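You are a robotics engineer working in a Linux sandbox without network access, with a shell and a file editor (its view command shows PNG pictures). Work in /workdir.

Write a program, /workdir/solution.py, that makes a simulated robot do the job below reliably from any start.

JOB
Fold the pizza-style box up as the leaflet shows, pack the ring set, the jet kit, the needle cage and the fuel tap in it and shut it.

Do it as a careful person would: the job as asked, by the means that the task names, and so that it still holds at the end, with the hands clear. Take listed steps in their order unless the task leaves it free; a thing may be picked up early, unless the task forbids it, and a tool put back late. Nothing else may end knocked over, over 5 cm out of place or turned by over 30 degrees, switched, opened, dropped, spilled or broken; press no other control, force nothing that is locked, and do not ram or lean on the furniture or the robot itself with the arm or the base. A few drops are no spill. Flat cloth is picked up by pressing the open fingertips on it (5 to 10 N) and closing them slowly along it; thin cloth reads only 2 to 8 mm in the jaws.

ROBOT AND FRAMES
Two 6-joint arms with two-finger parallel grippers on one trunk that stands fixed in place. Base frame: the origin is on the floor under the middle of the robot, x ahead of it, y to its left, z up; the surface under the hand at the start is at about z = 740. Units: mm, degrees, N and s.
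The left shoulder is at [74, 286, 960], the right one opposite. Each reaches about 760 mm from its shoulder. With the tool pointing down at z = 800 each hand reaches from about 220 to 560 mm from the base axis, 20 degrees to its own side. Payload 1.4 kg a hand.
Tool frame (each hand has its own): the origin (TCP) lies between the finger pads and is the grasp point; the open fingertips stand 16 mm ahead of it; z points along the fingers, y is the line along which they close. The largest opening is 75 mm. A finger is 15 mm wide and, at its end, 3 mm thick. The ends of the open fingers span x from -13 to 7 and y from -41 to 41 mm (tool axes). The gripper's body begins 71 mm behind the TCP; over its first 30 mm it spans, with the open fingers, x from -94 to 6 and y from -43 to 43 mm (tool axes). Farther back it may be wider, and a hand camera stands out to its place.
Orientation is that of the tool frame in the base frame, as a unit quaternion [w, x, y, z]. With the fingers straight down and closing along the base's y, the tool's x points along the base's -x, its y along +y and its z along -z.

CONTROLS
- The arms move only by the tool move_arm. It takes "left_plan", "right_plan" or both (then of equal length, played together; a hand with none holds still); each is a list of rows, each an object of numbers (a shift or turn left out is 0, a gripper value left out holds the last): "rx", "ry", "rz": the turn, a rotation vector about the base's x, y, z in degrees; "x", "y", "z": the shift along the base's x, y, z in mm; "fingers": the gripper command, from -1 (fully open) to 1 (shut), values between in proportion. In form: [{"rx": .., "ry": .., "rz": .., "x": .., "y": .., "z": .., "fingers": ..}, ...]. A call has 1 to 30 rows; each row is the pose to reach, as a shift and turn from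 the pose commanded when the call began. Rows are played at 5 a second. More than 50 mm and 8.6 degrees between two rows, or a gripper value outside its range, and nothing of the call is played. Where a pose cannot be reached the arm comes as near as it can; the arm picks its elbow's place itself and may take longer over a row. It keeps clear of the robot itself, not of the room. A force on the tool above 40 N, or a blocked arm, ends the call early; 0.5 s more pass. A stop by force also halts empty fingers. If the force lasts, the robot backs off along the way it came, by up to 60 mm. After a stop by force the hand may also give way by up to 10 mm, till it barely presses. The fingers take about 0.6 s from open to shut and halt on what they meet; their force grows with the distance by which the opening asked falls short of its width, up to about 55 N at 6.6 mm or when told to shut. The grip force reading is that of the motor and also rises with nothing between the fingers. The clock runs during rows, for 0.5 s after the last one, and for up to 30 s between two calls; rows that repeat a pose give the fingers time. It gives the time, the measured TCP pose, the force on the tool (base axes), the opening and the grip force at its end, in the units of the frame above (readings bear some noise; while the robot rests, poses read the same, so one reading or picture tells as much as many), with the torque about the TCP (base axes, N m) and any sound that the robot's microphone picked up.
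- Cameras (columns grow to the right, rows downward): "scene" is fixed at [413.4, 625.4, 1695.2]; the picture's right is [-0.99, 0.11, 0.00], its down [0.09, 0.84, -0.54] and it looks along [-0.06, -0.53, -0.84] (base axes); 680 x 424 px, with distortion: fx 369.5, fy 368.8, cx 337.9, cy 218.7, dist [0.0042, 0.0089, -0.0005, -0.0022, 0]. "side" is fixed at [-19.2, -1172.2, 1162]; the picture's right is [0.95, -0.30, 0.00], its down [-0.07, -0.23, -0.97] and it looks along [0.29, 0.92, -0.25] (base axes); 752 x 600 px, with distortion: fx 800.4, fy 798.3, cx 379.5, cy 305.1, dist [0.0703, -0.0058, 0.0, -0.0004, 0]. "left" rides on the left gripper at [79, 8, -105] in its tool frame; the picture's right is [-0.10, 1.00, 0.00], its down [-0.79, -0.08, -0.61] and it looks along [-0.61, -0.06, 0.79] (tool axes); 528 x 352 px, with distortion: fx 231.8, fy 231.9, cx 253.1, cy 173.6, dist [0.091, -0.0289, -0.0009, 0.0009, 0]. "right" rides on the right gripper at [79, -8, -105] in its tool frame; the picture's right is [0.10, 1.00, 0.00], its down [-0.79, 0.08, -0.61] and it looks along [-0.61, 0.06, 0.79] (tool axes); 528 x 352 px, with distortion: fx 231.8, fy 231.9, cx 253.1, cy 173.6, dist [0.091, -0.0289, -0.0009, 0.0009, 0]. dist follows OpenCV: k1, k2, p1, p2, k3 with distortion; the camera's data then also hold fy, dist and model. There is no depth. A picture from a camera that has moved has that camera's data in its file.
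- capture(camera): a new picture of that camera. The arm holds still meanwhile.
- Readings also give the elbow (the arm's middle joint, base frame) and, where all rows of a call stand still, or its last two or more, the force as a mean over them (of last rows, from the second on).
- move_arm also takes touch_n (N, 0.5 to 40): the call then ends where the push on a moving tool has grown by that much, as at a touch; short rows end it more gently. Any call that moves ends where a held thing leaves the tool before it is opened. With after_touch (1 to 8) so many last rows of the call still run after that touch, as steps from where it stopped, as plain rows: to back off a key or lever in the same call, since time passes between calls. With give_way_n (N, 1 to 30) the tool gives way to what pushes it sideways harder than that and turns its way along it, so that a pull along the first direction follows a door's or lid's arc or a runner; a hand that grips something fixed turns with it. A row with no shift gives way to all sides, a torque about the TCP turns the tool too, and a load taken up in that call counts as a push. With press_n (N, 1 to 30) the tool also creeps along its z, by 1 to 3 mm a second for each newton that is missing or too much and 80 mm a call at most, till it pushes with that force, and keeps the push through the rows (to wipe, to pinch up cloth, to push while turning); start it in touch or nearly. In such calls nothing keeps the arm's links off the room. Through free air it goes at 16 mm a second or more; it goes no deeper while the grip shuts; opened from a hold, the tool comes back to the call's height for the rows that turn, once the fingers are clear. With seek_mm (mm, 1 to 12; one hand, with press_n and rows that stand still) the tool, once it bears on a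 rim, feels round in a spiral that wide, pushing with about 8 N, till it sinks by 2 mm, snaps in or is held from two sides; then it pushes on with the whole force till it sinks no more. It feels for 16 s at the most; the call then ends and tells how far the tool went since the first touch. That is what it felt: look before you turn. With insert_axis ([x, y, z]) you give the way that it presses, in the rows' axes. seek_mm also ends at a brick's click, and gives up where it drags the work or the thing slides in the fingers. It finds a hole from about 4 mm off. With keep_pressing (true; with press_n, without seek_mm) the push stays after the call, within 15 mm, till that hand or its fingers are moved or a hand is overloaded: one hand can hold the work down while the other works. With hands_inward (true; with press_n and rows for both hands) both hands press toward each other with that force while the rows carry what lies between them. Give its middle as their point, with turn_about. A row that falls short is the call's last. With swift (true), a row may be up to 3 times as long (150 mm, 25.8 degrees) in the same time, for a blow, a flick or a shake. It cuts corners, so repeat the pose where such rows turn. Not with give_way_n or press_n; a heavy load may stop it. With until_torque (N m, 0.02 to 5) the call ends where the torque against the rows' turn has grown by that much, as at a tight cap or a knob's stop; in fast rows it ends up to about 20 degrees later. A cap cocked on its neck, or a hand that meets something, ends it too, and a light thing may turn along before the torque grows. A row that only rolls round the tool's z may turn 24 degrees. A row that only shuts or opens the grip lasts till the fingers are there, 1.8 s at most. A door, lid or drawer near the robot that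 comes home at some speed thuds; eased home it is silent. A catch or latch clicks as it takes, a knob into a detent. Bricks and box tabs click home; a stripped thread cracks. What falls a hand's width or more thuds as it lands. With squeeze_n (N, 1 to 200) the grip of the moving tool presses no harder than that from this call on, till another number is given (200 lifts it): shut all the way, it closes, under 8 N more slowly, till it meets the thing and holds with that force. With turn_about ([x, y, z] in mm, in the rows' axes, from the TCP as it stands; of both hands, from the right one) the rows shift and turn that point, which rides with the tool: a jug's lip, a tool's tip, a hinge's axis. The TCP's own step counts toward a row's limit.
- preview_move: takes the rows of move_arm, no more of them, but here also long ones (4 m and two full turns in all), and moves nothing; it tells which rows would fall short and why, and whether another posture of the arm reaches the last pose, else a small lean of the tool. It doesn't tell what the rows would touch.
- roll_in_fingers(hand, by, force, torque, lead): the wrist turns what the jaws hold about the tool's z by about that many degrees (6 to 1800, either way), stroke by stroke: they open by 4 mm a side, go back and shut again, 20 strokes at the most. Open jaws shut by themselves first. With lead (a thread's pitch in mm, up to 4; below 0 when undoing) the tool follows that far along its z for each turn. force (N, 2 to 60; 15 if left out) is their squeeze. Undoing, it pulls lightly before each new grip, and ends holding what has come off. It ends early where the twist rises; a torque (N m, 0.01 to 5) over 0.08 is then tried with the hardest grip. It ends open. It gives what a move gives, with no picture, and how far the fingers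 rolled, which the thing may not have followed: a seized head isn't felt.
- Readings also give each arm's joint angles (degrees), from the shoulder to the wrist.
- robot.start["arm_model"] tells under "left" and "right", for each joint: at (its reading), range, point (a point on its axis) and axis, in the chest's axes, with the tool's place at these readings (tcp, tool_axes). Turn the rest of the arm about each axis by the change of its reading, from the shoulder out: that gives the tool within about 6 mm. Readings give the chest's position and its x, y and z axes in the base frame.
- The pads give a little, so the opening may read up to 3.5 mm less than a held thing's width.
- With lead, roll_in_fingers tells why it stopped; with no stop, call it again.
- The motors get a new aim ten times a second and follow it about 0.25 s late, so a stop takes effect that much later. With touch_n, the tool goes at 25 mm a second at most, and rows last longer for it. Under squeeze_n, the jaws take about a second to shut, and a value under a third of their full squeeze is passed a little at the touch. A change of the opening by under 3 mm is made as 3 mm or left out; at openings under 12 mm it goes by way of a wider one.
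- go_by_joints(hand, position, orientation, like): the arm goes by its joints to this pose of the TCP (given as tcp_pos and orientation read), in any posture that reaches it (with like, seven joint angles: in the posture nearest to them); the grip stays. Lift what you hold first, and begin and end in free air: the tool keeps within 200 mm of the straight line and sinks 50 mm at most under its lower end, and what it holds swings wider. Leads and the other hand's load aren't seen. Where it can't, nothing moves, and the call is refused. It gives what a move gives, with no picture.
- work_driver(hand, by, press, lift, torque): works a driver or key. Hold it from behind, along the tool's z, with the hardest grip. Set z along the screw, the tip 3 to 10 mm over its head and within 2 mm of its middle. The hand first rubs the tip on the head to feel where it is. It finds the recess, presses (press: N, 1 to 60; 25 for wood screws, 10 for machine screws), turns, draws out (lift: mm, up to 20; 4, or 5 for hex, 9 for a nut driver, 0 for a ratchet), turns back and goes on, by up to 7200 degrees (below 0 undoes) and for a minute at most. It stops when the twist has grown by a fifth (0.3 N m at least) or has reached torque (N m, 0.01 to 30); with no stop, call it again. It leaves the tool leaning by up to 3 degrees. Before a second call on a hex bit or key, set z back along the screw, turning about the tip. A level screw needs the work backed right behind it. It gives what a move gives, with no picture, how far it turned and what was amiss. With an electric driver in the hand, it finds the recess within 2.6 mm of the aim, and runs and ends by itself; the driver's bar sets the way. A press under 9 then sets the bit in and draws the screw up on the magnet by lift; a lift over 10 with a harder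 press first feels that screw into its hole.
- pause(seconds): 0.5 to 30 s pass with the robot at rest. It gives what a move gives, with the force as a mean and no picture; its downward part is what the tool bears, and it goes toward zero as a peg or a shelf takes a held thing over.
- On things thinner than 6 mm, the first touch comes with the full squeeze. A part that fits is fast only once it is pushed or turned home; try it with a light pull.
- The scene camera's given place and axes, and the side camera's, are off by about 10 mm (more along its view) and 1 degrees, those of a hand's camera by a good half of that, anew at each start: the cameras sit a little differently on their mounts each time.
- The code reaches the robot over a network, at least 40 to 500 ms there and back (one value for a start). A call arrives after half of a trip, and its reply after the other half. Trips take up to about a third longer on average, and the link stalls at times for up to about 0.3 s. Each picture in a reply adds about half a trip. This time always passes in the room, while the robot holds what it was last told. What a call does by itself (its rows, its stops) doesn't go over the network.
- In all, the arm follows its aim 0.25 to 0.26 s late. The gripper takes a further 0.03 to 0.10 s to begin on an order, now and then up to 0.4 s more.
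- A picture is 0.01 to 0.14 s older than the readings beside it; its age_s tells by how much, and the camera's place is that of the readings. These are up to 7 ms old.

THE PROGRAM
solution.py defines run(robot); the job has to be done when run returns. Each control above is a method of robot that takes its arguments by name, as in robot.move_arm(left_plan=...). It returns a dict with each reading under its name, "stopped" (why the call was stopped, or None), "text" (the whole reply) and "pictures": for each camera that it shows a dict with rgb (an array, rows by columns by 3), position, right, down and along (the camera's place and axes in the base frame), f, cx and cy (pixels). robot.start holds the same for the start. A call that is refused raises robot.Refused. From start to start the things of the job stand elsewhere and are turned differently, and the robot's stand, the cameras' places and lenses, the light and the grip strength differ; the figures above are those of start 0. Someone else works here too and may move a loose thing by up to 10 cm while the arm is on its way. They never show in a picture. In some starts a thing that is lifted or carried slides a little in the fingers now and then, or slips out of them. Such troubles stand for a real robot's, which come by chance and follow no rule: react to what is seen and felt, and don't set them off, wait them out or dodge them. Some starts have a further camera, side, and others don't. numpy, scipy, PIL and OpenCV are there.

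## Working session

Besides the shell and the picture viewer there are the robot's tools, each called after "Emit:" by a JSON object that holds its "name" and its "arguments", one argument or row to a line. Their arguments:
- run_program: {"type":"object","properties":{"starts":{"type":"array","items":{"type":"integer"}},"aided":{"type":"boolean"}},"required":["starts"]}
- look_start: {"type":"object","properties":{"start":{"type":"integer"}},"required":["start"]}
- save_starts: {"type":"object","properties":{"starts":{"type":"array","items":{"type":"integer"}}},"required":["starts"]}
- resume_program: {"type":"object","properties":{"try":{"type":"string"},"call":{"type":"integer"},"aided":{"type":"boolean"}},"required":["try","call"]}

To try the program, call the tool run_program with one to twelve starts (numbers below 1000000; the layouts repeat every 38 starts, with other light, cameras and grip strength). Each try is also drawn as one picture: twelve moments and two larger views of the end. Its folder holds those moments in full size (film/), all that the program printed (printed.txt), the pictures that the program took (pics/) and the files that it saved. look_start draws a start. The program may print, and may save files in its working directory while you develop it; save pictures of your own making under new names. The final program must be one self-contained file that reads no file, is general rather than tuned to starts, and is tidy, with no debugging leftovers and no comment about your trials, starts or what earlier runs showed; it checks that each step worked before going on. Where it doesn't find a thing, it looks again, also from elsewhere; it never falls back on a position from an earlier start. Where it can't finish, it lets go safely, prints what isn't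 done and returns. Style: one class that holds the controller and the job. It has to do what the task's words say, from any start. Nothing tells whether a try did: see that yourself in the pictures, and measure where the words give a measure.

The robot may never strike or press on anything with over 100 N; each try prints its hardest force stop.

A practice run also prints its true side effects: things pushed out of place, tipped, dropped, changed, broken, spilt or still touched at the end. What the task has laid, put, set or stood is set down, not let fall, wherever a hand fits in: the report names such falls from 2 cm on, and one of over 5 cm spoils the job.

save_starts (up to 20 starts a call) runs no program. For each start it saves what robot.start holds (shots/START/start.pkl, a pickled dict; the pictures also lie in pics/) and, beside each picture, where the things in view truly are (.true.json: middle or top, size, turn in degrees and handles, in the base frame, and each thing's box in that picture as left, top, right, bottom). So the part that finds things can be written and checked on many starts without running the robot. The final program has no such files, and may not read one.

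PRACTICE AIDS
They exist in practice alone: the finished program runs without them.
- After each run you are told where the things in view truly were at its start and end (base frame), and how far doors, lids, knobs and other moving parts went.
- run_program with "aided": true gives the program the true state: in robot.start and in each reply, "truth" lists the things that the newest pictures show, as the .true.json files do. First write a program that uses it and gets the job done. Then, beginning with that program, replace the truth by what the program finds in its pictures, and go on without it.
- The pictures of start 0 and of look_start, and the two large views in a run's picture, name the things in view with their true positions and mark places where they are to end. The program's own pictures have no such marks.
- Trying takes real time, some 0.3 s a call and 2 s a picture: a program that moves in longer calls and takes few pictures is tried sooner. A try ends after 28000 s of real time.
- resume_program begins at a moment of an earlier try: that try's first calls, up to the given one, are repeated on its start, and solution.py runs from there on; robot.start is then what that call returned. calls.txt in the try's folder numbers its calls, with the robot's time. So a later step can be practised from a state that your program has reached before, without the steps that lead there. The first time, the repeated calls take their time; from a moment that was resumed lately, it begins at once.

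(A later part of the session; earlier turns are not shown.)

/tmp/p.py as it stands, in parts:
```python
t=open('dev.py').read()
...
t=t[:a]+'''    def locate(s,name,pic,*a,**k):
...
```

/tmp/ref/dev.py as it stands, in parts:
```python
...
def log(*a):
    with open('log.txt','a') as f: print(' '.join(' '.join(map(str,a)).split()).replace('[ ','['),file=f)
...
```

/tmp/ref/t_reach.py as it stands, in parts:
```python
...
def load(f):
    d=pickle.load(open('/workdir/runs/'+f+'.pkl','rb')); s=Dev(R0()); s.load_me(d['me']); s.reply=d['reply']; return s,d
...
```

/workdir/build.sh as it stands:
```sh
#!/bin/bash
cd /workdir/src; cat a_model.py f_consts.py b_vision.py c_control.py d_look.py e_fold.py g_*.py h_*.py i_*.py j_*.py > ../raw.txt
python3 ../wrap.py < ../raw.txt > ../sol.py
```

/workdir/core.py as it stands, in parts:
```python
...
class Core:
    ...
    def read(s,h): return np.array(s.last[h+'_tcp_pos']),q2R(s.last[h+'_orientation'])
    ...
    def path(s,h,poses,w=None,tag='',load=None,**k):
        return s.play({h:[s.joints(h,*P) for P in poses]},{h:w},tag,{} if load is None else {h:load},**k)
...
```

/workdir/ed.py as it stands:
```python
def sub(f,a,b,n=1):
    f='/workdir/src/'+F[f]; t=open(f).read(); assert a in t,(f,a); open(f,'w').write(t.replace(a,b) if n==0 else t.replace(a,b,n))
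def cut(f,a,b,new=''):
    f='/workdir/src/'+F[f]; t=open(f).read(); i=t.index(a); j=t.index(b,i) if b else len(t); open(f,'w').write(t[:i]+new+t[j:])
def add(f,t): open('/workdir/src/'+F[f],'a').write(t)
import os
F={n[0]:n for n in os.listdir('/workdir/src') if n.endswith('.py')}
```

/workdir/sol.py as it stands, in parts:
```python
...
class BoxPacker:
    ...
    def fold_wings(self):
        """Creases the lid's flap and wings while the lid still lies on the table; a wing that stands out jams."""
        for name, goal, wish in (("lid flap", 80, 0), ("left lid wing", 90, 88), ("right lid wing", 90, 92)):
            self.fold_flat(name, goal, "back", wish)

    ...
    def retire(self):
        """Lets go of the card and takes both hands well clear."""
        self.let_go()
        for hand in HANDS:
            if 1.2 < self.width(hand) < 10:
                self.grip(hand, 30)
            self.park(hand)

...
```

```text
truly, at the end (base frame, mm): pizza-style box middle [378.0, 6.0, 741.0], turned -8.0 degrees; ring set middle [355.0, 54.0, 752.0], turned 81.0 degrees; pizza-style box inside top [379.0, 7.0, 743.0], turned -8.0 degrees; jet kit middle [340.0, -18.0, 753.0], turned 81.0 degrees; needle cage middle [421.0, 41.0, 753.0], turned -98.0 degrees; fuel tap middle [410.0, -16.0, 753.0], turned 83.0 degrees; pizza-style box left back ear middle [332.0, 102.0, 766.0], turned to 89.4 degrees (shut 90.0, open 0.0); pizza-style box wall top middle [366.0, -82.0, 791.0], turned to 88.9 degrees (shut 90.0, open 0.0); pizza-style box back wall middle [391.0, 97.0, 766.0], turned to 87.3 degrees (shut 90.0, open 0.0); pizza-style box front wall middle [365.0, -85.0, 766.0], turned to 89.4 degrees (shut 90.0, open 0.0); pizza-style box left front ear middle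 [309.0, -74.0, 766.0], turned to 89.6 degrees (shut 90.0, open 0.0); pizza-style box inner wall middle [366.0, -78.0, 766.0], turned to 90.3 degrees (shut 90.0, open 0.0); pizza-style box lid flap middle [367.0, -74.0, 774.0], turned to 88.1 degrees (shut 90.0, open 0.0); pizza-style box right front ear middle [423.0, -90.0, 766.0], turned to 89.6 degrees (shut 90.0, open 0.0); pizza-style box right back ear middle [449.0, 85.0, 766.0], turned to 89.4 degrees (shut 90.0, open 0.0); pizza-style box left lid wing middle [297.0, 21.0, 773.0], turned to 87.8 degrees (shut 90.0, open 0.0)
truly, parts that move: pizza-style box front wall turns from 90 (shut) to 0 (open) degrees: -0 at the start, -0.2 to 91.9 on the way, 89.4 at the end; pizza-style box wall top turns from 90 (shut) to 0 (open) degrees: -0 at the start, -0 to 91.8 on the way, 88.9 at the end; pizza-style box right front ear turns from 90 (shut) to 0 (open) degrees: -0 at the start, -8.7 to 142.9 on the way, 89.6 at the end; pizza-style box inner wall turns from 90 (shut) to 0 (open) degrees: 0 at the start, -0.1 to 125.3 on the way, 90.3 at the end; pizza-style box right side turns from 90 (shut) to 0 (open) degrees: 0 at the start, 0 to 139 on the way, 89.6 at the end; pizza-style box left front ear turns from 90 (shut) to 0 (open) degrees: -0 at the start, -5.4 to 142 on the way, 89.6 at the end; pizza-style box left side turns from 90 (shut) to 0 (open) degrees: 0 at the start, 0 to 137.3 on the way, 89.6 at the end; pizza-style box back wall turns from 90 (shut) to 0 (open) degrees: -0 at the start, -0.3 to 90.6 on the way, 87.3 at the end

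start 310: the program ran to its end; ended at 892 s after 398 calls; force stops 1, the hardest at 40 N; side effects: none; picture: runs/090_start310/film.png
truly, at the start (base frame, mm): pizza-style box middle [468.0, 191.0, 741.0], turned 4.0 degrees; ring set middle [291.0, -304.0, 749.0], turned 137.0 degrees; pizza-style box inside top [468.0, 192.0, 743.0], turned 4.0 degrees; jet kit middle [260.0, 30.0, 750.0], turned -25.0 degrees; needle cage middle [309.0, -208.0, 750.0], turned 161.0 degrees; fuel tap middle [322.0, -103.0, 750.0], turned 87.0 degrees; pizza-style box left front ear middle [366.0, 65.0, 741.0], turned to -0.0 degrees (shut 90.0, open 0.0); pizza-style box left side middle [357.0, 182.0, 741.0], turned to 0.0 degrees (shut 90.0, open 0.0); pizza-style box front wall middle [476.0, 75.0, 741.0], turned to -0.0 degrees (shut 90.0, open 0.0); pizza-style box wall top middle [478.0, 47.0, 741.0], turned to -0.0 degrees (shut 90.0, open 0.0); pizza-style box inner wall middle [481.0, 20.0, 741.0], turned to 0.0 degrees (shut 90.0, open 0.0); pizza-style box left back ear middle [348.0, 298.0, 741.0], turned to 0.0 degrees (shut 90.0, open 0.0); pizza-style box back wall middle [459.0, 307.0, 741.0], turned to -0.0 degrees (shut 90.0, open 0.0); pizza-style box right front ear middle [587.0, 82.0, 741.0], turned to -0.0 degrees (shut 90.0, open 0.0); pizza-style box right side middle [579.0, 199.0, 741.0], turned to 0.0 degrees (shut 90.0, open 0.0); pizza-style box left lid wing middle [350.0, 413.0, 741.0], turned to 0.0 degrees (shut 90.0, open 0.0)
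truly, at the end (base frame, mm): pizza-style box middle [374.0, 6.0, 741.0], turned -6.0 degrees; ring set middle [349.0, 55.0, 752.0], turned 84.0 degrees; jet kit middle [341.0, -9.0, 753.0], turned 84.0 degrees; needle cage middle [418.0, 54.0, 753.0], turned -98.0 degrees; fuel tap middle [405.0, -19.0, 753.0], turned 82.0 degrees; pizza-style box left back ear middle [325.0, 100.0, 766.0], turned to 89.4 degrees (shut 90.0, open 0.0); pizza-style box wall top middle [364.0, -82.0, 791.0], turned to 90.0 degrees (shut 90.0, open 0.0); pizza-style box back wall middle [384.0, 98.0, 766.0], turned to 87.4 degrees (shut 90.0, open 0.0); pizza-style box front wall middle [364.0, -86.0, 766.0], turned to 89.4 degrees (shut 90.0, open 0.0); pizza-style box left front ear middle [307.0, -76.0, 766.0], turned to 89.6 degrees (shut 90.0, open 0.0); pizza-style box inner wall middle [365.0, -78.0, 766.0], turned to 89.2 degrees (shut 90.0, open 0.0); pizza-style box lid flap middle [365.0, -74.0, 771.0], turned to 87.2 degrees (shut 90.0, open 0.0); pizza-style box right front ear middle [422.0, -88.0, 766.0], turned to 89.6 degrees (shut 90.0, open 0.0); pizza-style box right back ear middle [442.0, 87.0, 766.0], turned to 89.4 degrees (shut 90.0, open 0.0); pizza-style box left lid wing middle [293.0, 18.0, 772.0], turned to 90.9 degrees (shut 90.0, open 0.0); pizza-style box left side middle [288.0, 15.0, 766.0], turned to 89.6 degrees (shut 90.0, open 0.0)
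truly, parts that move: pizza-style box left front ear turns from 90 (shut) to 0 (open) degrees: -0 at the start, -3.3 to 142.6 on the way, 89.6 at the end; pizza-style box left side turns from 90 (shut) to 0 (open) degrees: 0 at the start, 0 to 136.2 on the way, 89.6 at the end; pizza-style box front wall turns from 90 (shut) to 0 (open) degrees: -0 at the start, -0.5 to 90.7 on the way, 89.4 at the end; pizza-style box wall top turns from 90 (shut) to 0 (open) degrees: -0 at the start, -0 to 92.4 on the way, 90 at the end; pizza-style box inner wall turns from 90 (shut) to 0 (open) degrees: 0 at the start, 0 to 123.8 on the way, 89.2 at the end; pizza-style box left back ear turns from 90 (shut) to 0 (open) degrees: 0 at the start, -3.3 to 165.2 on the way, 89.4 at the end; pizza-style box back wall turns from 90 (shut) to 0 (open) degrees: -0 at the start, -1.1 to 90.5 on the way, 87.4 at the end; pizza-style box right front ear turns from 90 (shut) to 0 (open) degrees: -0 at the start, -10.9 to 142.6 on the way, 89.6 at the end

start 311: the program ran to its end; ended at 853 s after 360 calls; force stops 1, the hardest at 40 N; side effects: none; picture: runs/090_start311/film.png
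truly, at the start (base frame, mm): pizza-style box middle [380.0, 66.0, 741.0], turned 10.0 degrees; ring set middle [274.0, -379.0, 749.0], turned 7.0 degrees; pizza-style box inside top [379.0, 67.0, 743.0], turned 10.0 degrees; jet kit middle [302.0, -273.0, 750.0], turned 102.0 degrees; needle cage middle [389.0, -245.0, 750.0], turned -100.0 degrees; fuel tap middle [463.0, -367.0, 750.0], turned -101.0 degrees; pizza-style box left front ear middle [289.0, -69.0, 741.0], turned to -0.0 degrees (shut 90.0, open 0.0); pizza-style box left side middle [270.0, 47.0, 741.0], turned to 0.0 degrees (shut 90.0, open 0.0); pizza-style box front wall middle [399.0, -49.0, 741.0], turned to -0.0 degrees (shut 90.0, open 0.0); pizza-style box wall top middle [403.0, -77.0, 741.0], turned to -0.0 degrees (shut 90.0, open 0.0); pizza-style box inner wall middle [408.0, -104.0, 741.0], turned to 0.0 degrees (shut 90.0, open 0.0); pizza-style box left back ear middle [251.0, 161.0, 741.0], turned to 0.0 degrees (shut 90.0, open 0.0); pizza-style box back wall middle [360.0, 180.0, 741.0], turned to -0.0 degrees (shut 90.0, open 0.0); pizza-style box right front ear middle [508.0, -32.0, 741.0], turned to -0.0 degrees (shut 90.0, open 0.0); pizza-style box right side middle [489.0, 84.0, 741.0], turned to 0.0 degrees (shut 90.0, open 0.0); pizza-style box right back ear middle [470.0, 198.0, 741.0], turned to 0.0 degrees (shut 90.0, open 0.0)
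truly, at the end (base frame, mm): pizza-style box middle [388.0, 18.0, 741.0], turned -5.0 degrees; pizza-style box inside top [388.0, 19.0, 743.0], turned -5.0 degrees; jet kit middle [352.0, -6.0, 753.0], turned -96.0 degrees; needle cage middle [432.0, 62.0, 753.0], turned -96.0 degrees; fuel tap middle [421.0, -6.0, 753.0], turned -96.0 degrees; pizza-style box left back ear middle [337.0, 111.0, 766.0], turned to 89.4 degrees (shut 90.0, open 0.0); pizza-style box back wall middle [396.0, 110.0, 766.0], turned to 87.3 degrees (shut 90.0, open 0.0); pizza-style box wall top middle [379.0, -70.0, 791.0], turned to 89.1 degrees (shut 90.0, open 0.0); pizza-style box front wall middle [379.0, -74.0, 766.0], turned to 89.4 degrees (shut 90.0, open 0.0); pizza-style box left front ear middle [322.0, -65.0, 766.0], turned to 89.6 degrees (shut 90.0, open 0.0); pizza-style box inner wall middle [380.0, -67.0, 766.0], turned to 90.1 degrees (shut 90.0, open 0.0); pizza-style box lid flap middle [380.0, -62.0, 773.0], turned to 87.8 degrees (shut 90.0, open 0.0); pizza-style box right front ear middle [436.0, -76.0, 766.0], turned to 89.6 degrees (shut 90.0, open 0.0); pizza-style box right back ear middle [455.0, 100.0, 766.0], turned to 89.4 degrees (shut 90.0, open 0.0); pizza-style box left lid wing middle [307.0, 29.0, 773.0], turned to 91.8 degrees (shut 90.0, open 0.0); pizza-style box left side middle [301.0, 26.0, 766.0], turned to 89.6 degrees (shut 90.0, open 0.0)
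truly, parts that move: pizza-style box left front ear turns from 90 (shut) to 0 (open) degrees: -0 at the start, -6.6 to 142.5 on the way, 89.6 at the end; pizza-style box left side turns from 90 (shut) to 0 (open) degrees: 0 at the start, 0 to 137.9 on the way, 89.6 at the end; pizza-style box front wall turns from 90 (shut) to 0 (open) degrees: -0 at the start, -0.4 to 90.7 on the way, 89.4 at the end; pizza-style box wall top turns from 90 (shut) to 0 (open) degrees: -0 at the start, -0.3 to 91.2 on the way, 89.1 at the end; pizza-style box inner wall turns from 90 (shut) to 0 (open) degrees: 0 at the start, 0 to 124.4 on the way, 90.1 at the end; pizza-style box left back ear turns from 90 (shut) to 0 (open) degrees: 0 at the start, -6.6 to 165.3 on the way, 89.4 at the end; pizza-style box back wall turns from 90 (shut) to 0 (open) degrees: -0 at the start, -0.6 to 90.5 on the way, 87.3 at the end; pizza-style box right front ear turns from 90 (shut) to 0 (open) degrees: -0 at the start, -3.6 to 142.3 on the way, 89.6 at the end

start 312: the program ran to its end; ended at 869 s after 384 calls; force stops 2, the hardest at 40 N; side effects: none; picture: runs/090_start312/film.png
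truly, at the start (base frame, mm): pizza-style box middle [395.0, 116.0, 741.0], turned -2.0 degrees; ring set middle [276.0, -140.0, 749.0], turned -170.0 degrees; pizza-style box inside top [395.0, 117.0, 743.0], turned -2.0 degrees; jet kit middle [330.0, -260.0, 750.0], turned 124.0 degrees; needle cage middle [209.0, -1.0, 750.0], turned 137.0 degrees; fuel tap middle [428.0, -189.0, 750.0], turned -165.0 degrees; pizza-style box left side middle [284.0, 120.0, 741.0], turned to 0.0 degrees (shut 90.0, open 0.0); pizza-style box left front ear middle [280.0, 2.0, 741.0], turned to -0.0 degrees (shut 90.0, open 0.0); pizza-style box inner wall middle [389.0, -56.0, 741.0], turned to 0.0 degrees (shut 90.0, open 0.0); pizza-style box wall top middle [390.0, -28.0, 741.0], turned to -0.0 degrees (shut 90.0, open 0.0); pizza-style box front wall middle [391.0, -1.0, 741.0], turned to -0.0 degrees (shut 90.0, open 0.0); pizza-style box left back ear middle [288.0, 235.0, 741.0], turned to 0.0 degrees (shut 90.0, open 0.0); pizza-style box back wall middle [399.0, 232.0, 741.0], turned to -0.0 degrees (shut 90.0, open 0.0); pizza-style box right front ear middle [502.0, -6.0, 741.0], turned to -0.0 degrees (shut 90.0, open 0.0); pizza-style box right side middle [506.0, 112.0, 741.0], turned to 0.0 degrees (shut 90.0, open 0.0); pizza-style box left lid wing middle [302.0, 350.0, 741.0], turned to 0.0 degrees (shut 90.0, open 0.0)
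truly, at the end (base frame, mm): pizza-style box middle [376.0, 17.0, 741.0], turned -7.0 degrees; ring set middle [352.0, 63.0, 752.0], turned 175.0 degrees; pizza-style box inside top [376.0, 19.0, 743.0], turned -7.0 degrees; jet kit middle [339.0, -1.0, 753.0], turned -96.0 degrees; needle cage middle [419.0, 61.0, 753.0], turned 173.0 degrees; fuel tap middle [409.0, -6.0, 753.0], turned -96.0 degrees; pizza-style box left back ear middle [327.0, 112.0, 766.0], turned to 89.4 degrees (shut 90.0, open 0.0); pizza-style box back wall middle [387.0, 109.0, 766.0], turned to 87.3 degrees (shut 90.0, open 0.0); pizza-style box wall top middle [366.0, -71.0, 791.0], turned to 89.2 degrees (shut 90.0, open 0.0); pizza-style box front wall middle [366.0, -74.0, 766.0], turned to 89.4 degrees (shut 90.0, open 0.0); pizza-style box left front ear middle [309.0, -64.0, 766.0], turned to 89.6 degrees (shut 90.0, open 0.0); pizza-style box inner wall middle [366.0, -67.0, 766.0], turned to 90.0 degrees (shut 90.0, open 0.0); pizza-style box lid flap middle [367.0, -63.0, 775.0], turned to 88.1 degrees (shut 90.0, open 0.0); pizza-style box right front ear middle [423.0, -77.0, 766.0], turned to 89.6 degrees (shut 90.0, open 0.0); pizza-style box right back ear middle [445.0, 98.0, 766.0], turned to 89.4 degrees (shut 90.0, open 0.0); pizza-style box left lid wing middle [294.0, 30.0, 774.0], turned to 87.8 degrees (shut 90.0, open 0.0)
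truly, parts that move: pizza-style box left side turns from 90 (shut) to 0 (open) degrees: 0 at the start, 0 to 135.5 on the way, 89.5 at the end; pizza-style box left front ear turns from 90 (shut) to 0 (open) degrees: -0 at the start, -3.1 to 142.2 on the way, 89.6 at the end; pizza-style box inner wall turns from 90 (shut) to 0 (open) degrees: 0 at the start, 0 to 124.5 on the way, 90 at the end; pizza-style box wall top turns from 90 (shut) to 0 (open) degrees: -0 at the start, -0.1 to 91.8 on the way, 89.2 at the end; pizza-style box front wall turns from 90 (shut) to 0 (open) degrees: -0 at the start, -0.2 to 93.4 on the way, 89.4 at the end; pizza-style box left back ear turns from 90 (shut) to 0 (open) degrees: 0 at the start, -3.1 to 165.8 on the way, 89.4 at the end; pizza-style box back wall turns from 90 (shut) to 0 (open) degrees: -0 at the start, -0.9 to 90.5 on the way, 87.3 at the end; pizza-style box right front ear turns from 90 (shut) to 0 (open) degrees: -0 at the start, -11.1 to 142.1 on the way, 89.6 at the end

start 313: the program ran to its end; ended at 1017 s after 417 calls; force stops 1, the hardest at 40 N; side effects: none; picture: runs/090_start313/film.png
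truly, at the start (base frame, mm): pizza-style box middle [423.0, 249.0, 741.0], turned -7.0 degrees; ring set middle [669.0, -13.0, 749.0], turned -102.0 degrees; pizza-style box inside top [424.0, 251.0, 743.0], turned -7.0 degrees; jet kit middle [315.0, 2.0, 750.0], turned 118.0 degrees; needle cage middle [575.0, -56.0, 750.0], turned -133.0 degrees; fuel tap middle [427.0, -9.0, 750.0], turned -110.0 degrees; pizza-style box left side middle [313.0, 263.0, 741.0], turned to 0.0 degrees (shut 90.0, open 0.0); pizza-style box left front ear middle [299.0, 146.0, 741.0], turned to -0.0 degrees (shut 90.0, open 0.0); pizza-style box front wall middle [409.0, 134.0, 741.0], turned to -0.0 degrees (shut 90.0, open 0.0); pizza-style box left back ear middle [328.0, 378.0, 741.0], turned to 0.0 degrees (shut 90.0, open 0.0); pizza-style box back wall middle [438.0, 365.0, 741.0], turned to -0.0 degrees (shut 90.0, open 0.0); pizza-style box wall top middle [406.0, 106.0, 741.0], turned to -0.0 degrees (shut 90.0, open 0.0); pizza-style box inner wall middle [402.0, 79.0, 741.0], turned to 0.0 degrees (shut 90.0, open 0.0); pizza-style box right side middle [534.0, 236.0, 741.0], turned to 0.0 degrees (shut 90.0, open 0.0); pizza-style box right front ear middle [519.0, 119.0, 741.0], turned to -0.0 degrees (shut 90.0, open 0.0); pizza-style box right back ear middle [548.0, 350.0, 741.0], turned to 0.0 degrees (shut 90.0, open 0.0)
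truly, at the end (base frame, mm): pizza-style box middle [361.0, 13.0, 741.0], turned -8.0 degrees; ring set middle [338.0, 62.0, 752.0], turned -8.0 degrees; pizza-style box inside top [361.0, 15.0, 743.0], turned -8.0 degrees; jet kit middle [324.0, -11.0, 753.0], turned 87.0 degrees; needle cage middle [405.0, 54.0, 753.0], turned -98.0 degrees; fuel tap middle [393.0, -15.0, 753.0], turned -98.0 degrees; pizza-style box left back ear middle [315.0, 109.0, 766.0], turned to 89.7 degrees (shut 90.0, open 0.0); pizza-style box wall top middle [348.0, -74.0, 791.0], turned to 89.1 degrees (shut 90.0, open 0.0); pizza-style box back wall middle [374.0, 105.0, 766.0], turned to 87.4 degrees (shut 90.0, open 0.0); pizza-style box front wall middle [348.0, -77.0, 766.0], turned to 89.4 degrees (shut 90.0, open 0.0); pizza-style box inner wall middle [349.0, -70.0, 766.0], turned to 90.1 degrees (shut 90.0, open 0.0); pizza-style box left front ear middle [291.0, -66.0, 766.0], turned to 89.6 degrees (shut 90.0, open 0.0); pizza-style box lid flap middle [349.0, -66.0, 770.0], turned to 87.0 degrees (shut 90.0, open 0.0); pizza-style box right front ear middle [405.0, -82.0, 766.0], turned to 89.6 degrees (shut 90.0, open 0.0); pizza-style box right back ear middle [432.0, 93.0, 766.0], turned to 89.4 degrees (shut 90.0, open 0.0); pizza-style box left lid wing middle [279.0, 29.0, 771.0], turned to 87.9 degrees (shut 90.0, open 0.0)
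truly, parts that move: pizza-style box left side turns from 90 (shut) to 0 (open) degrees: 0 at the start, 0 to 138.2 on the way, 89.6 at the end; pizza-style box left front ear turns from 90 (shut) to 0 (open) degrees: -0 at the start, -7 to 142.9 on the way, 89.6 at the end; pizza-style box front wall turns from 90 (shut) to 0 (open) degrees: -0 at the start, -0.2 to 90.7 on the way, 89.4 at the end; pizza-style box left back ear turns from 90 (shut) to 0 (open) degrees: 0 at the start, -7 to 165.7 on the way, 89.7 at the end; pizza-style box back wall turns from 90 (shut) to 0 (open) degrees: -0 at the start, -0.7 to 90.5 on the way, 87.4 at the end; pizza-style box wall top turns from 90 (shut) to 0 (open) degrees: -0 at the start, -0.1 to 92.3 on the way, 89.1 at the end; pizza-style box inner wall turns from 90 (shut) to 0 (open) degrees: 0 at the start, 0 to 123.1 on the way, 90.1 at the end; pizza-style box right side turns from 90 (shut) to 0 (open) degrees: 0 at the start, 0 to 134 on the way, 89.5 at the end

start 324: the program ran to its end; ended at 1016 s after 404 calls; force stops 2, the hardest at 40 N; side effects: none; picture: runs/090_start324/film.png
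truly, at the start (base frame, mm): pizza-style box middle [479.0, 153.0, 741.0], turned 15.0 degrees; ring set middle [410.0, -213.0, 749.0], turned 93.0 degrees; pizza-style box inside top [479.0, 155.0, 743.0], turned 15.0 degrees; jet kit middle [610.0, -311.0, 750.0], turned 98.0 degrees; needle cage middle [376.0, -103.0, 750.0], turned 160.0 degrees; fuel tap middle [618.0, -175.0, 750.0], turned -34.0 degrees; pizza-style box left side middle [372.0, 124.0, 741.0], turned to 0.0 degrees (shut 90.0, open 0.0); pizza-style box left front ear middle [403.0, 10.0, 741.0], turned to -0.0 degrees (shut 90.0, open 0.0); pizza-style box left back ear middle [342.0, 235.0, 741.0], turned to 0.0 degrees (shut 90.0, open 0.0); pizza-style box front wall middle [510.0, 41.0, 741.0], turned to -0.0 degrees (shut 90.0, open 0.0); pizza-style box wall top middle [517.0, 14.0, 741.0], turned to -0.0 degrees (shut 90.0, open 0.0); pizza-style box back wall middle [449.0, 265.0, 741.0], turned to -0.0 degrees (shut 90.0, open 0.0); pizza-style box inner wall middle [524.0, -13.0, 741.0], turned to 0.0 degrees (shut 90.0, open 0.0); pizza-style box left lid wing middle [321.0, 349.0, 741.0], turned to 0.0 degrees (shut 90.0, open 0.0); pizza-style box right side middle [587.0, 182.0, 741.0], turned to 0.0 degrees (shut 90.0, open 0.0); pizza-style box right front ear middle [617.0, 69.0, 741.0], turned to -0.0 degrees (shut 90.0, open 0.0)
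truly, at the end (base frame, mm): pizza-style box middle [372.0, -5.0, 741.0], turned -9.0 degrees; ring set middle [348.0, 44.0, 752.0], turned 81.0 degrees; pizza-style box inside top [373.0, -3.0, 743.0], turned -9.0 degrees; jet kit middle [331.0, -41.0, 753.0], turned -104.0 degrees; needle cage middle [415.0, 33.0, 753.0], turned -100.0 degrees; fuel tap middle [404.0, -29.0, 753.0], turned 81.0 degrees; pizza-style box left back ear middle [328.0, 92.0, 766.0], turned to 90.0 degrees (shut 90.0, open 0.0); pizza-style box wall top middle [359.0, -92.0, 791.0], turned to 89.9 degrees (shut 90.0, open 0.0); pizza-style box back wall middle [387.0, 87.0, 766.0], turned to 87.5 degrees (shut 90.0, open 0.0); pizza-style box front wall middle [358.0, -95.0, 766.0], turned to 89.4 degrees (shut 90.0, open 0.0); pizza-style box left front ear middle [302.0, -83.0, 766.0], turned to 89.6 degrees (shut 90.0, open 0.0); pizza-style box inner wall middle [359.0, -88.0, 766.0], turned to 89.2 degrees (shut 90.0, open 0.0); pizza-style box lid flap middle [360.0, -84.0, 771.0], turned to 87.2 degrees (shut 90.0, open 0.0); pizza-style box right front ear middle [415.0, -101.0, 766.0], turned to 89.6 degrees (shut 90.0, open 0.0); pizza-style box right back ear middle [444.0, 74.0, 766.0], turned to 89.4 degrees (shut 90.0, open 0.0); pizza-style box left lid wing middle [292.0, 12.0, 771.0], turned to 91.5 degrees (shut 90.0, open 0.0)
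truly, parts that move: pizza-style box left side turns from 90 (shut) to 0 (open) degrees: 0 at the start, 0 to 134.7 on the way, 89.6 at the end; pizza-style box left front ear turns from 90 (shut) to 0 (open) degrees: -0 at the start, -1.2 to 142.8 on the way, 89.6 at the end; pizza-style box left back ear turns from 90 (shut) to 0 (open) degrees: 0 at the start, -1.1 to 165.3 on the way, 90 at the end; pizza-style box front wall turns from 90 (shut) to 0 (open) degrees: -0 at the start, -0.1 to 90.7 on the way, 89.4 at the end; pizza-style box wall top turns from 90 (shut) to 0 (open) degrees: -0 at the start, -0.1 to 92 on the way, 89.9 at the end; pizza-style box back wall turns from 90 (shut) to 0 (open) degrees: -0 at the start, -0.9 to 90.5 on the way, 87.5 at the end; pizza-style box inner wall turns from 90 (shut) to 0 (open) degrees: 0 at the start, -0.1 to 125.7 on the way, 89.2 at the end; pizza-style box left lid wing turns from 90 (shut) to 0 (open) degrees: 0 at the start, 0 to 165.4 on the way, 91.5 at the end

start 341: the program ran to its end; ended at 891 s after 412 calls; force stops 1, the hardest at 40 N; side effects: none; picture: runs/090_start341/film.png
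truly, at the start (base frame, mm): pizza-style box middle [446.0, 150.0, 741.0], turned 25.0 degrees; ring set middle [378.0, -273.0, 749.0], turned 109.0 degrees; pizza-style box inside top [446.0, 151.0, 743.0], turned 25.0 degrees; jet kit middle [490.0, -278.0, 750.0], turned -127.0 degrees; needle cage middle [504.0, -154.0, 750.0], turned 136.0 degrees; fuel tap middle [626.0, -174.0, 750.0], turned 44.0 degrees; pizza-style box left side middle [346.0, 102.0, 741.0], turned to 0.0 degrees (shut 90.0, open 0.0); pizza-style box left front ear middle [397.0, -4.0, 741.0], turned to -0.0 degrees (shut 90.0, open 0.0); pizza-style box left back ear middle [296.0, 207.0, 741.0], turned to 0.0 degrees (shut 90.0, open 0.0); pizza-style box front wall middle [496.0, 45.0, 741.0], turned to -0.0 degrees (shut 90.0, open 0.0); pizza-style box back wall middle [396.0, 255.0, 741.0], turned to -0.0 degrees (shut 90.0, open 0.0); pizza-style box wall top middle [508.0, 20.0, 741.0], turned to -0.0 degrees (shut 90.0, open 0.0); pizza-style box inner wall middle [520.0, -5.0, 741.0], turned to 0.0 degrees (shut 90.0, open 0.0); pizza-style box left lid wing middle [256.0, 314.0, 741.0], turned to 0.0 degrees (shut 90.0, open 0.0); pizza-style box right side middle [547.0, 198.0, 741.0], turned to 0.0 degrees (shut 90.0, open 0.0); pizza-style box lid middle [349.0, 355.0, 741.0], turned to -0.0 degrees (shut 90.0, open 0.0)
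truly, at the end (base frame, mm): pizza-style box middle [376.0, 15.0, 741.0], turned -6.0 degrees; ring set middle [352.0, 59.0, 752.0], turned 175.0 degrees; pizza-style box inside top [376.0, 16.0, 743.0], turned -6.0 degrees; jet kit middle [339.0, -7.0, 753.0], turned -96.0 degrees; needle cage middle [422.0, 58.0, 753.0], turned -97.0 degrees; fuel tap middle [411.0, -11.0, 753.0], turned 85.0 degrees; pizza-style box left back ear middle [325.0, 108.0, 766.0], turned to 89.4 degrees (shut 90.0, open 0.0); pizza-style box wall top middle [367.0, -74.0, 791.0], turned to 86.9 degrees (shut 90.0, open 0.0); pizza-style box front wall middle [367.0, -77.0, 766.0], turned to 89.4 degrees (shut 90.0, open 0.0); pizza-style box back wall middle [385.0, 107.0, 766.0], turned to 87.3 degrees (shut 90.0, open 0.0); pizza-style box left front ear middle [310.0, -68.0, 766.0], turned to 89.6 degrees (shut 90.0, open 0.0); pizza-style box inner wall middle [368.0, -70.0, 767.0], turned to 92.3 degrees (shut 90.0, open 0.0); pizza-style box lid flap middle [368.0, -65.0, 774.0], turned to 87.9 degrees (shut 90.0, open 0.0); pizza-style box right front ear middle [424.0, -79.0, 766.0], turned to 89.6 degrees (shut 90.0, open 0.0); pizza-style box right back ear middle [443.0, 97.0, 766.0], turned to 89.4 degrees (shut 90.0, open 0.0); pizza-style box left lid wing middle [294.0, 26.0, 773.0], turned to 89.6 degrees (shut 90.0, open 0.0)
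truly, parts that move: pizza-style box left side turns from 90 (shut) to 0 (open) degrees: 0 at the start, 0 to 140.6 on the way, 89.1 at the end; pizza-style box left front ear turns from 90 (shut) to 0 (open) degrees: -0 at the start, -12.3 to 142.8 on the way, 89.6 at the end; pizza-style box left back ear turns from 90 (shut) to 0 (open) degrees: 0 at the start, -12.3 to 164.9 on the way, 89.4 at the end; pizza-style box front wall turns from 90 (shut) to 0 (open) degrees: -0 at the start, -0.3 to 90.7 on the way, 89.4 at the end; pizza-style box back wall turns from 90 (shut) to 0 (open) degrees: -0 at the start, -1.9 to 90.5 on the way, 87.3 at the end; pizza-style box wall top turns from 90 (shut) to 0 (open) degrees: -0 at the start, -0.1 to 91.5 on the way, 86.9 at the end; pizza-style box inner wall turns from 90 (shut) to 0 (open) degrees: 0 at the start, -0.4 to 125.7 on the way, 92.3 at the end; pizza-style box left lid wing turns from 90 (shut) to 0 (open) degrees: 0 at the start, 0 to 166.8 on the way, 89.6 at the end
```

```bash
cd /workdir; python3 - <<'E'
import pickle,glob,re,sys
sys.path.insert(0,'/workdir')
for r in sorted(glob.glob('runs/090_start*')):
    out=[]
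    f=sorted(glob.glob(r+'/look*.pkl'))[-1]; d=pickle.load(open(f,'rb')); T=d['truth']
    g=lambda T:[T.get('pizza-style box '+k,{}).get('now') for k in('back wall','lid','lid flap')]+[T.get('pizza-style box lid flap',{}).get('centre',[0,0,0])[2]]
    _,n,T2,rep=pickle.load(open(r+'/retire.pkl','rb'))
    L=open(r+'/log.txt').read()
    print(r[-3:],round(d['reply']['t']),g(T),round(rep['t']),g(T2),re.findall(r'MARK fold_wings.*(LW=.*)',L),L.count('FAIL'),L.count('LOST'))
E
```

```text
305 1084 [None, 92.2, 87.4, 771.0] 1091 [87.4, 92.2, 87.4, 771.0] ['LW=92 RW=93 FL=76'] 0 0
306 941 [87.3, 91.6, 87.8, 774.0] 947 [87.3, 91.6, 87.8, 774.0] ['LW=88 RW=91 FL=80'] 0 0
308 956 [87.3, 91.7, 87.8, 773.0] 962 [87.3, 91.7, 87.8, 773.0] ['LW=90 RW=90 FL=82'] 0 0
309 880 [87.3, 91.3, 88.1, 774.0] 886 [87.3, 91.3, 88.1, 774.0] ['LW=87 RW=91 FL=83'] 0 1
310 885 [None, 92.5, 87.2, 771.0] 892 [87.4, 92.5, 87.2, 771.0] ['LW=91 RW=93 FL=81'] 0 0
311 847 [None, 91.7, 87.8, 773.0] 853 [87.3, 91.7, 87.8, 773.0] ['LW=92 RW=87 FL=83'] 0 0
312 863 [87.3, 91.3, 88.1, 775.0] 869 [87.3, 91.3, 88.1, 775.0] ['LW=87 RW=92 FL=83'] 0 1
313 1010 [None, 92.7, 87.0, 770.0] 1017 [87.4, 92.7, 87.0, 770.0] ['LW=88 RW=93 FL=76'] 0 0
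324 1010 [None, 92.4, 87.2, 771.0] 1016 [87.5, 92.4, 87.2, 771.0] ['LW=92 RW=93 FL=78'] 0 1
331 937 [87.4, 92.4, 87.2, 771.0] 943 [87.4, 92.4, 87.2, 771.0] ['LW=94 RW=95 FL=82'] 0 0
334 1015 [None, 92.5, 87.1, 771.0] 1021 [87.4, 92.5, 87.1, 771.0] ['LW=90 RW=92 FL=81'] 0 0
341 886 [None, 91.6, 87.9, 774.0] 891 [87.3, 91.6, 87.9, 774.0] ['LW=90 RW=88 FL=81'] 0 0
```

View /workdir/runs/090_start312/film.png

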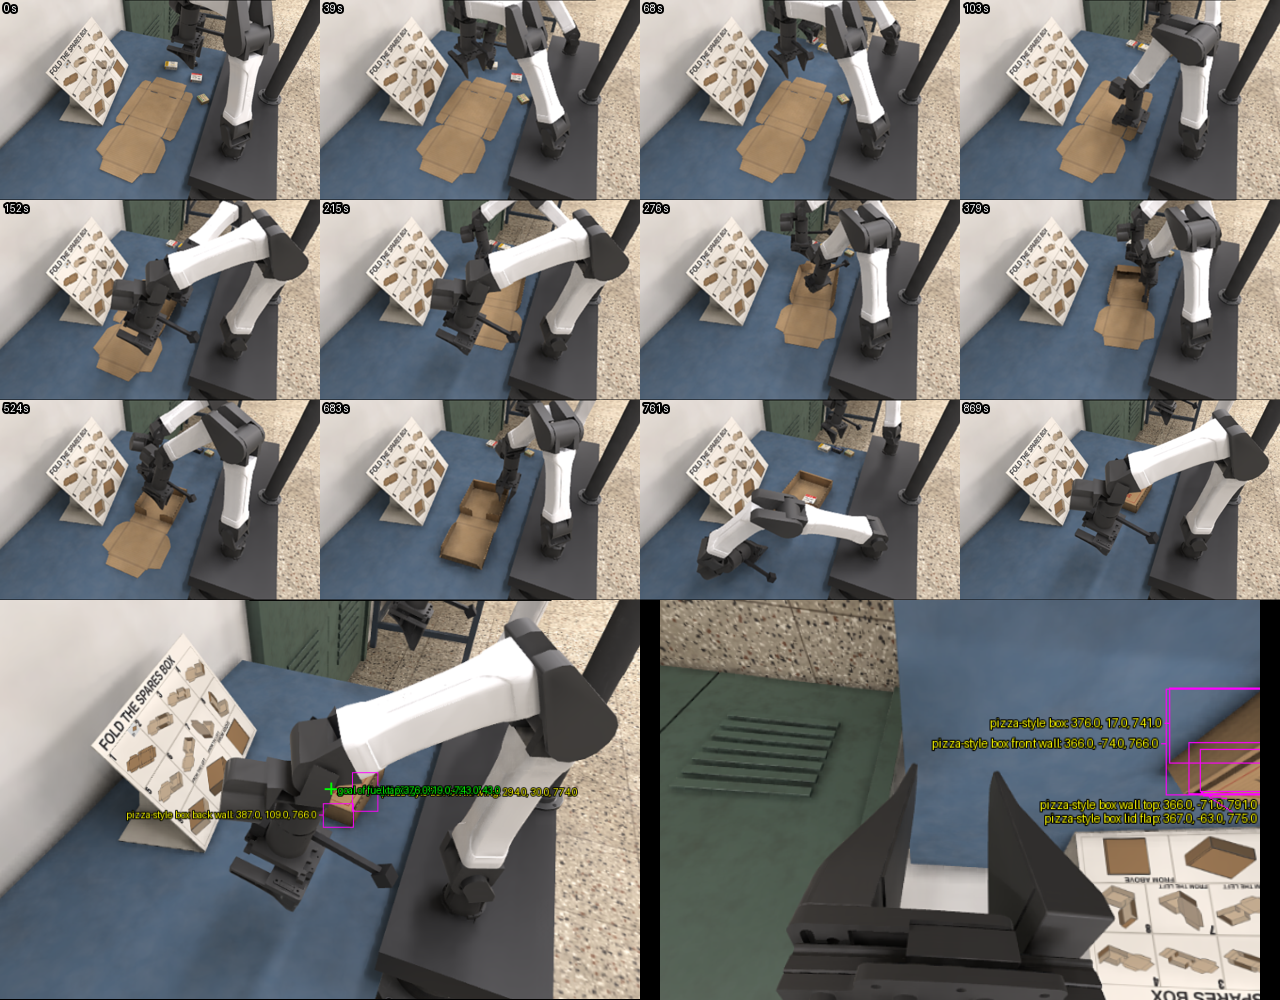

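```bash
cd /workdir; for r in 090_start312 089_start332; do sed -n '/MARK pack_parts/,$p' runs/$r/log.txt | cut -c1-200 | sed -n '6,22p' | sed 's/ring\[.*fuel\[[^]]*\]//'; done; grep -h "tuck_flap.*\(click\|heard\|sound\)" runs/0{85,86,89,90}_start*/log.txt | wc -l; grep -h "click" runs/090_start312/log.txt | cut -c1-220
```

```text
368 834s lower_lid r:[0 -108 49] e[0 2 3] a[0 0 0] F[-5 -2 3] w0/38 D9 |
369 838s lower_lid l:[0 71 125] e[0 1 4] a[-1 0 0] F[-1 1 -3] w0/42 D9 | BW=90 LID=24
370 840s lower_lid l:[1 71 76] e[1 0 6] a[-1 0 1] F[-7 2 4] w75/0 D11 | 377 16 -7 need[420 60 753 173 0] RBE=90 LID=63
371 842s lower_lid r:[0 -116 78] e[0 1 2] a[1 0 0] F[-6 -3 1] w0/38 D5 |
372 844s tuck_flap r:[1 -84 78] e[1 5 1] a[1 0 0] F[-7 -5 1] w0/38 D14 | FL=93
373 845s tuck_flap r:[0 -77 79] e[1 7 3] a[1 0 0] F[-6 -7 0] w0/38 D15 | FL=102
374 847s tuck_flap l:[1 72 63] e[1 4 0] a[0 0 0] F[-3 4 11] w75/1 D40 | BW=87 LID=81 FL=117
375 850s tuck_flap r:[1 -127 100] e[1 0 0] a[0 0 0] F[5 3 -1] w0/38 D7 | LID=94 FL=86
376 851s tuck_flap l:[1 72 50] e[1 4 -4] a[0 0 0] F[-6 4 11] w75/0 D34 | BW=90 LID=92 FL=89
377 852s tuck_flap r:[-1 -74 96] e[-1 1 1] a[0 0 1] F[-7 -4 1] w0/38 D5 |
378 856s tuck_flap r:[-1 -82 59] e[-1 -7 -9] a[-2 0 0] F[0 1 17] w0/38 D59 |
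379 859s unclamp l:[0 207 187] e[0 3 2] a[0 0 0] F[0 -1 -4] w75/0 D11 |
380 861s tuck_flap r:[2 -136 130] e[2 0 2] a[0 0 0] F[6 3 -1] w0/37 D8 |
381 863s travel r:[0 -117 168] e[0 -1 3] a[0 0 0] F[0 -1 -3] w40/0 D10 | BW=87
382 look r 0.79 d [2. 2. -2.] boxerr [1. -5. -0.] BW~91(87) LID~86(91) |
MARK shut call 382 863s 00:07:36 [376. 17. -7.] LS=90 RS=90 LFE=90 RFE=90 LBE=92 RBE=90 FW=89 WT=89 IW=90 BW=87 LID=91 LW=88 RW=92 FL=88
383 866s travel l:[-125 377 192] e[1 2 2] a[0 0 0] F[4 2 3] w75/0 D3 |
343 766s lower_lid r:[0 -109 49] e[0 1 2] a[0 0 0] F[-5 -2 4] w0/44 D9 |
344 769s lower_lid l:[1 75 122] e[1 4 1] a[0 0 0] F[1 3 -3] w0/44 D13 | 371 3 -8  BW=90 LID=20
345 772s lower_lid l:[0 72 75] e[0 1 6] a[-1 0 0] F[-8 3 2] w75/0 D11 | RBE=90 LID=61
346 774s lower_lid r:[0 -114 77] e[0 2 0] a[1 0 0] F[-6 -2 1] w0/43 D4 |
347 775s tuck_flap r:[0 -86 76] e[0 2 -1] a[0 0 0] F[-6 -6 1] w0/44 D17 | FL=85
348 776s tuck_flap r:[0 -73 81] e[0 10 4] a[1 0 0] F[-7 -6 1] w0/44 D13 | FL=107
349 778s tuck_flap l:[0 71 67] e[0 2 4] a[-1 0 0] F[-3 5 13] w75/1 D45 | LID=70 FL=118
350 781s tuck_flap r:[0 -128 101] e[0 -1 1] a[0 0 0] F[4 2 -1] w0/43 D6 | 370 5 -8 LBE=91 BW=89 LID=94 FL=86
351 782s tuck_flap l:[-1 74 49] e[-1 6 -6] a[1 0 0] F[-5 3 10] w75/1 D32 | RBE=92
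352 784s tuck_flap r:[-2 -74 95] e[-2 2 -1] a[0 0 0] F[-6 -3 0] w0/44 D4 | FL=88
353 787s tuck_flap r:[0 -81 58] e[0 -6 -11] a[-2 0 0] F[-1 0 18] w0/43 D51 | RBE=90 BW=90
354 790s unclamp l:[-1 207 186] e[-1 3 2] a[0 0 0] F[0 -1 -3] w75/0 D12 | RW=88
355 793s tuck_flap r:[3 -136 132] e[3 0 3] a[0 -1 0] F[5 3 0] w0/43 D8 | FL=86
356 794s travel r:[1 -114 167] e[1 1 2] a[0 0 0] F[-1 -2 -3] w40/0 D10 | BW=88
357 look r 0.78 d [3. 0. -0.] boxerr [10. 8. 2.] LID~86(94) |
MARK shut call 357 794s 23:12:19 [370. 5. -8.] LS=90 RS=90 LFE=90 RFE=90 LBE=90 RBE=90 FW=89 WT=90 IW=89 BW=88 LID=94 LW=88 RW=88 FL=86
358 797s travel l:[-123 373 196] e[0 -3 5] a[-1 0 1] F[3 2 2] w75/0 D8 |
0
189 427s bear r:[-60 -89 28] e[-6 -2 -7] a[0 2 0] F[3 2 30] w11/1 D71 | t1 LS=89 WT=91 IW=90 ['heard: click, click']
```

```bash
cd /workdir; python3 - <<'E'
import cv2,glob,pickle,numpy as np
ims=[]
for r in('090_start312','089_start332'):
    f=sorted(glob.glob(f'runs/{r}/look*.pkl'))[-1]; d=pickle.load(open(f,'rb')); ims.append(cv2.resize(d['pic']['rgb'][:240,150:528,::-1],None,fx=1.8,fy=1.8,interpolation=cv2.INTER_CUBIC))
cv2.imwrite('/tmp/two.png',np.hstack(ims))
E
```

```text
(no output)
```

View /tmp/two.png

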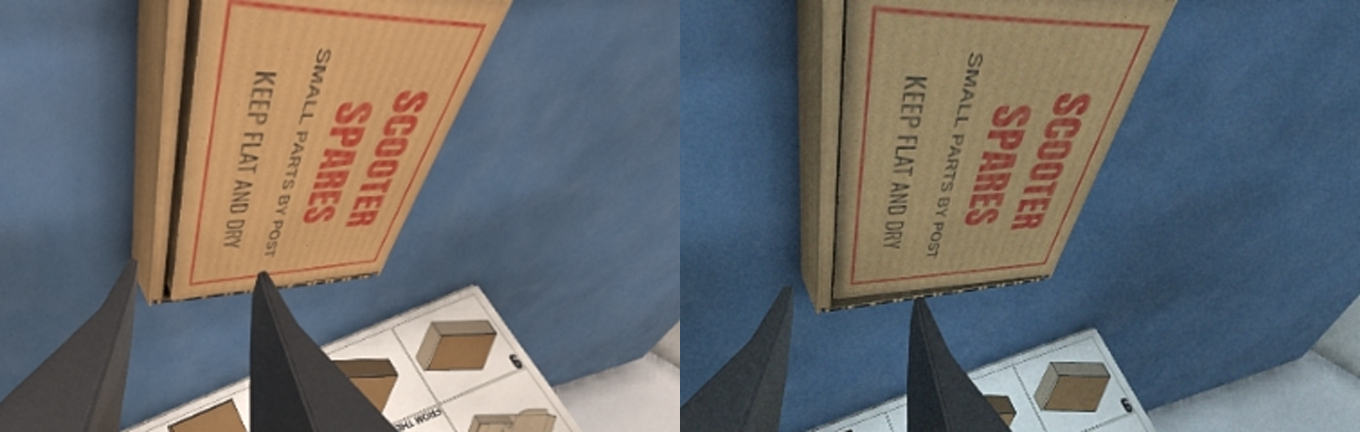

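```bash
cd /workdir; ./build.sh; cp sol.py solution.py; wc -l solution.py; head -24 solution.py; echo ...; grep -n "^class \|open(\|pickle\|truth\|print(\|^import\|^from" solution.py; awk 'length>120' solution.py | wc -l; python3 - <<'E'
import ast,re
src=open('solution.py').read(); t=ast.parse(src)
names=[n.name for n in ast.walk(t) if isinstance(n,ast.FunctionDef)]+[x.id for n in t.body if isinstance(n,ast.Assign) for tt in n.targets for x in ast.walk(tt) if isinstance(x,ast.Name)]
print('unused',[n for n in set(names) if len(re.findall(r'\b'+n+r'\b',src))<2])
E
grep -n -i "trial\|start [0-9]\|earlier\|debug\|todo" solution.py; sed -n '/^def find_part/,/^    return best/p' solution.py | sed -n '1,6p;17,42p'; sed -n '/def lies_well/,/^$/p' solution.py
```

```text
2131 solution.py
"""Folds a pizza-style box from its flat blank, packs four small parts in it and shuts it.

Lengths are in mm, angles in degrees, forces in N. The box frame has its origin on the table under
the middle of the box's floor, X to the box's right, Y toward its lid and Z up.
"""
import re
from functools import partial
from itertools import product

import cv2
import numpy as np
from scipy.spatial.distance import cdist
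from scipy.spatial.transform import Rotation


def vec(*values):
    return np.array(values, float)


def unit(v):
    return v / np.linalg.norm(v, axis=-1, keepdims=True)


def sin(a):
...
6:import re
7:from functools import partial
8:from itertools import product
10:import cv2
11:import numpy as np
12:from scipy.spatial.distance import cdist
13:from scipy.spatial.transform import Rotation
446:def footprint(name, place, margin=0):
488:            foot = footprint(name, (*middle, angle))
515:class BoxPacker:
1131:        for outline in self.outlines() + [footprint(name, place, 12) for name, place in self.parts.items()]:
2108:            print("Could not", trouble if isinstance(trouble, RuntimeError) else f"go on: {trouble!r}")
2127:        print("Not done: " + "; ".join(left) + "." if left else "The box is folded, packed and shut.")
0
unused ['__init__']
897:            """An image's values so far aside of these edges' trial places and so many mm along them."""
def find_part(view, name, corner, box=None):
    """A part's place (x, y, turn) in a view, and how well it fits there.

    It is sought beyond the table's corner and, given the folded box's place, not across its walls."""
    size, body, label, _ = PARTS[name]
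    top, best, eye = TABLE + size[2], (None, 0), view[-1]
        near = grid(seed - 110, seed + 110, 1.5)
        tones, shown = top_view(view, near, top)
        marked = within(tones, label) * shown
        own, marks = marked | within(tones, body), marked[np.linalg.norm(near - seed, axis=2) < 50].sum()
        shaded = own | within(tones, (vec(*body[0]) - (0.08, 0, 1.3), body[1])) & ~within(tones, BLUE)
        plain = within(tones, BLUE) | within(tones, BROWN) & ~own
        inner = (0.4 + 0.1 * own + 0.5 * shaded - 1.4 * plain) * shown
        outer = (1.0 * plain - 0.5 * own - 0.5 * shaded) * shown

        def fit(angle, middle):
            foot = footprint(name, (*middle, angle))
            lid = foot + (0, 0, size[2])
            faces = [lid] + [np.array([foot[i - 1], foot[i], lid[i], lid[i - 1]]) for i in range(4)]
            mask, first = shadow(faces, eye, top, 1.5)
            ring = cv2.dilate(mask, np.ones((9, 9), np.uint8)) - mask
            score = (overlap(inner, mask) + 0.7 * overlap(outer, ring)) / (mask.sum() + 0.7 * ring.sum())
            middles = middle + near - first
            score = score * np.minimum(overlap(marked, mask) / max(50, 0.9 * marks), 1) * (middles > corner + 5).all(-1)
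            if box is not None:
                score *= abs(abs((middles - box[:2]) @ rz(box[2])[:2, :2]).max(-1) - 85) > 17
            _, score, _, (j, i) = cv2.minMaxLoc(score)
            return vec(*middles[i, j], angle), score

        place = max((fit(a, seed) for a in range(0, 180, 10)), key=lambda found: found[1])[0]
        best = max([best] + [fit(place[2] + a, place[:2]) for a in np.arange(-9, 10, 1.5)], key=lambda found: found[1])
    return best
    def lies_well(self, name):
        """Whether a part is seen where it was set down and, in the box, not so far ahead that the flap lands on it."""
        score, seen, _ = self.sight(name)
        if score < FAINT:
            return False
        across, back, _ = vec(*(seen - self.parts[name])[:2], 0) @ self.box()[1]
        return np.hypot(across, back) < 50 and not (self.packed(name) and score > SURE and back < -6)
```

```bash
cd /workdir; python3 - <<'E'
from ed import *
sub('d',"these edges' trial places","these edges' possible places")
E
./build.sh; cp sol.py solution.py; cp sol.py final_v1.py; python3 -c "import solution"; md5sum solution.py
```

```text
0aa343fac5627760cb55d04945b1276e  solution.py
```

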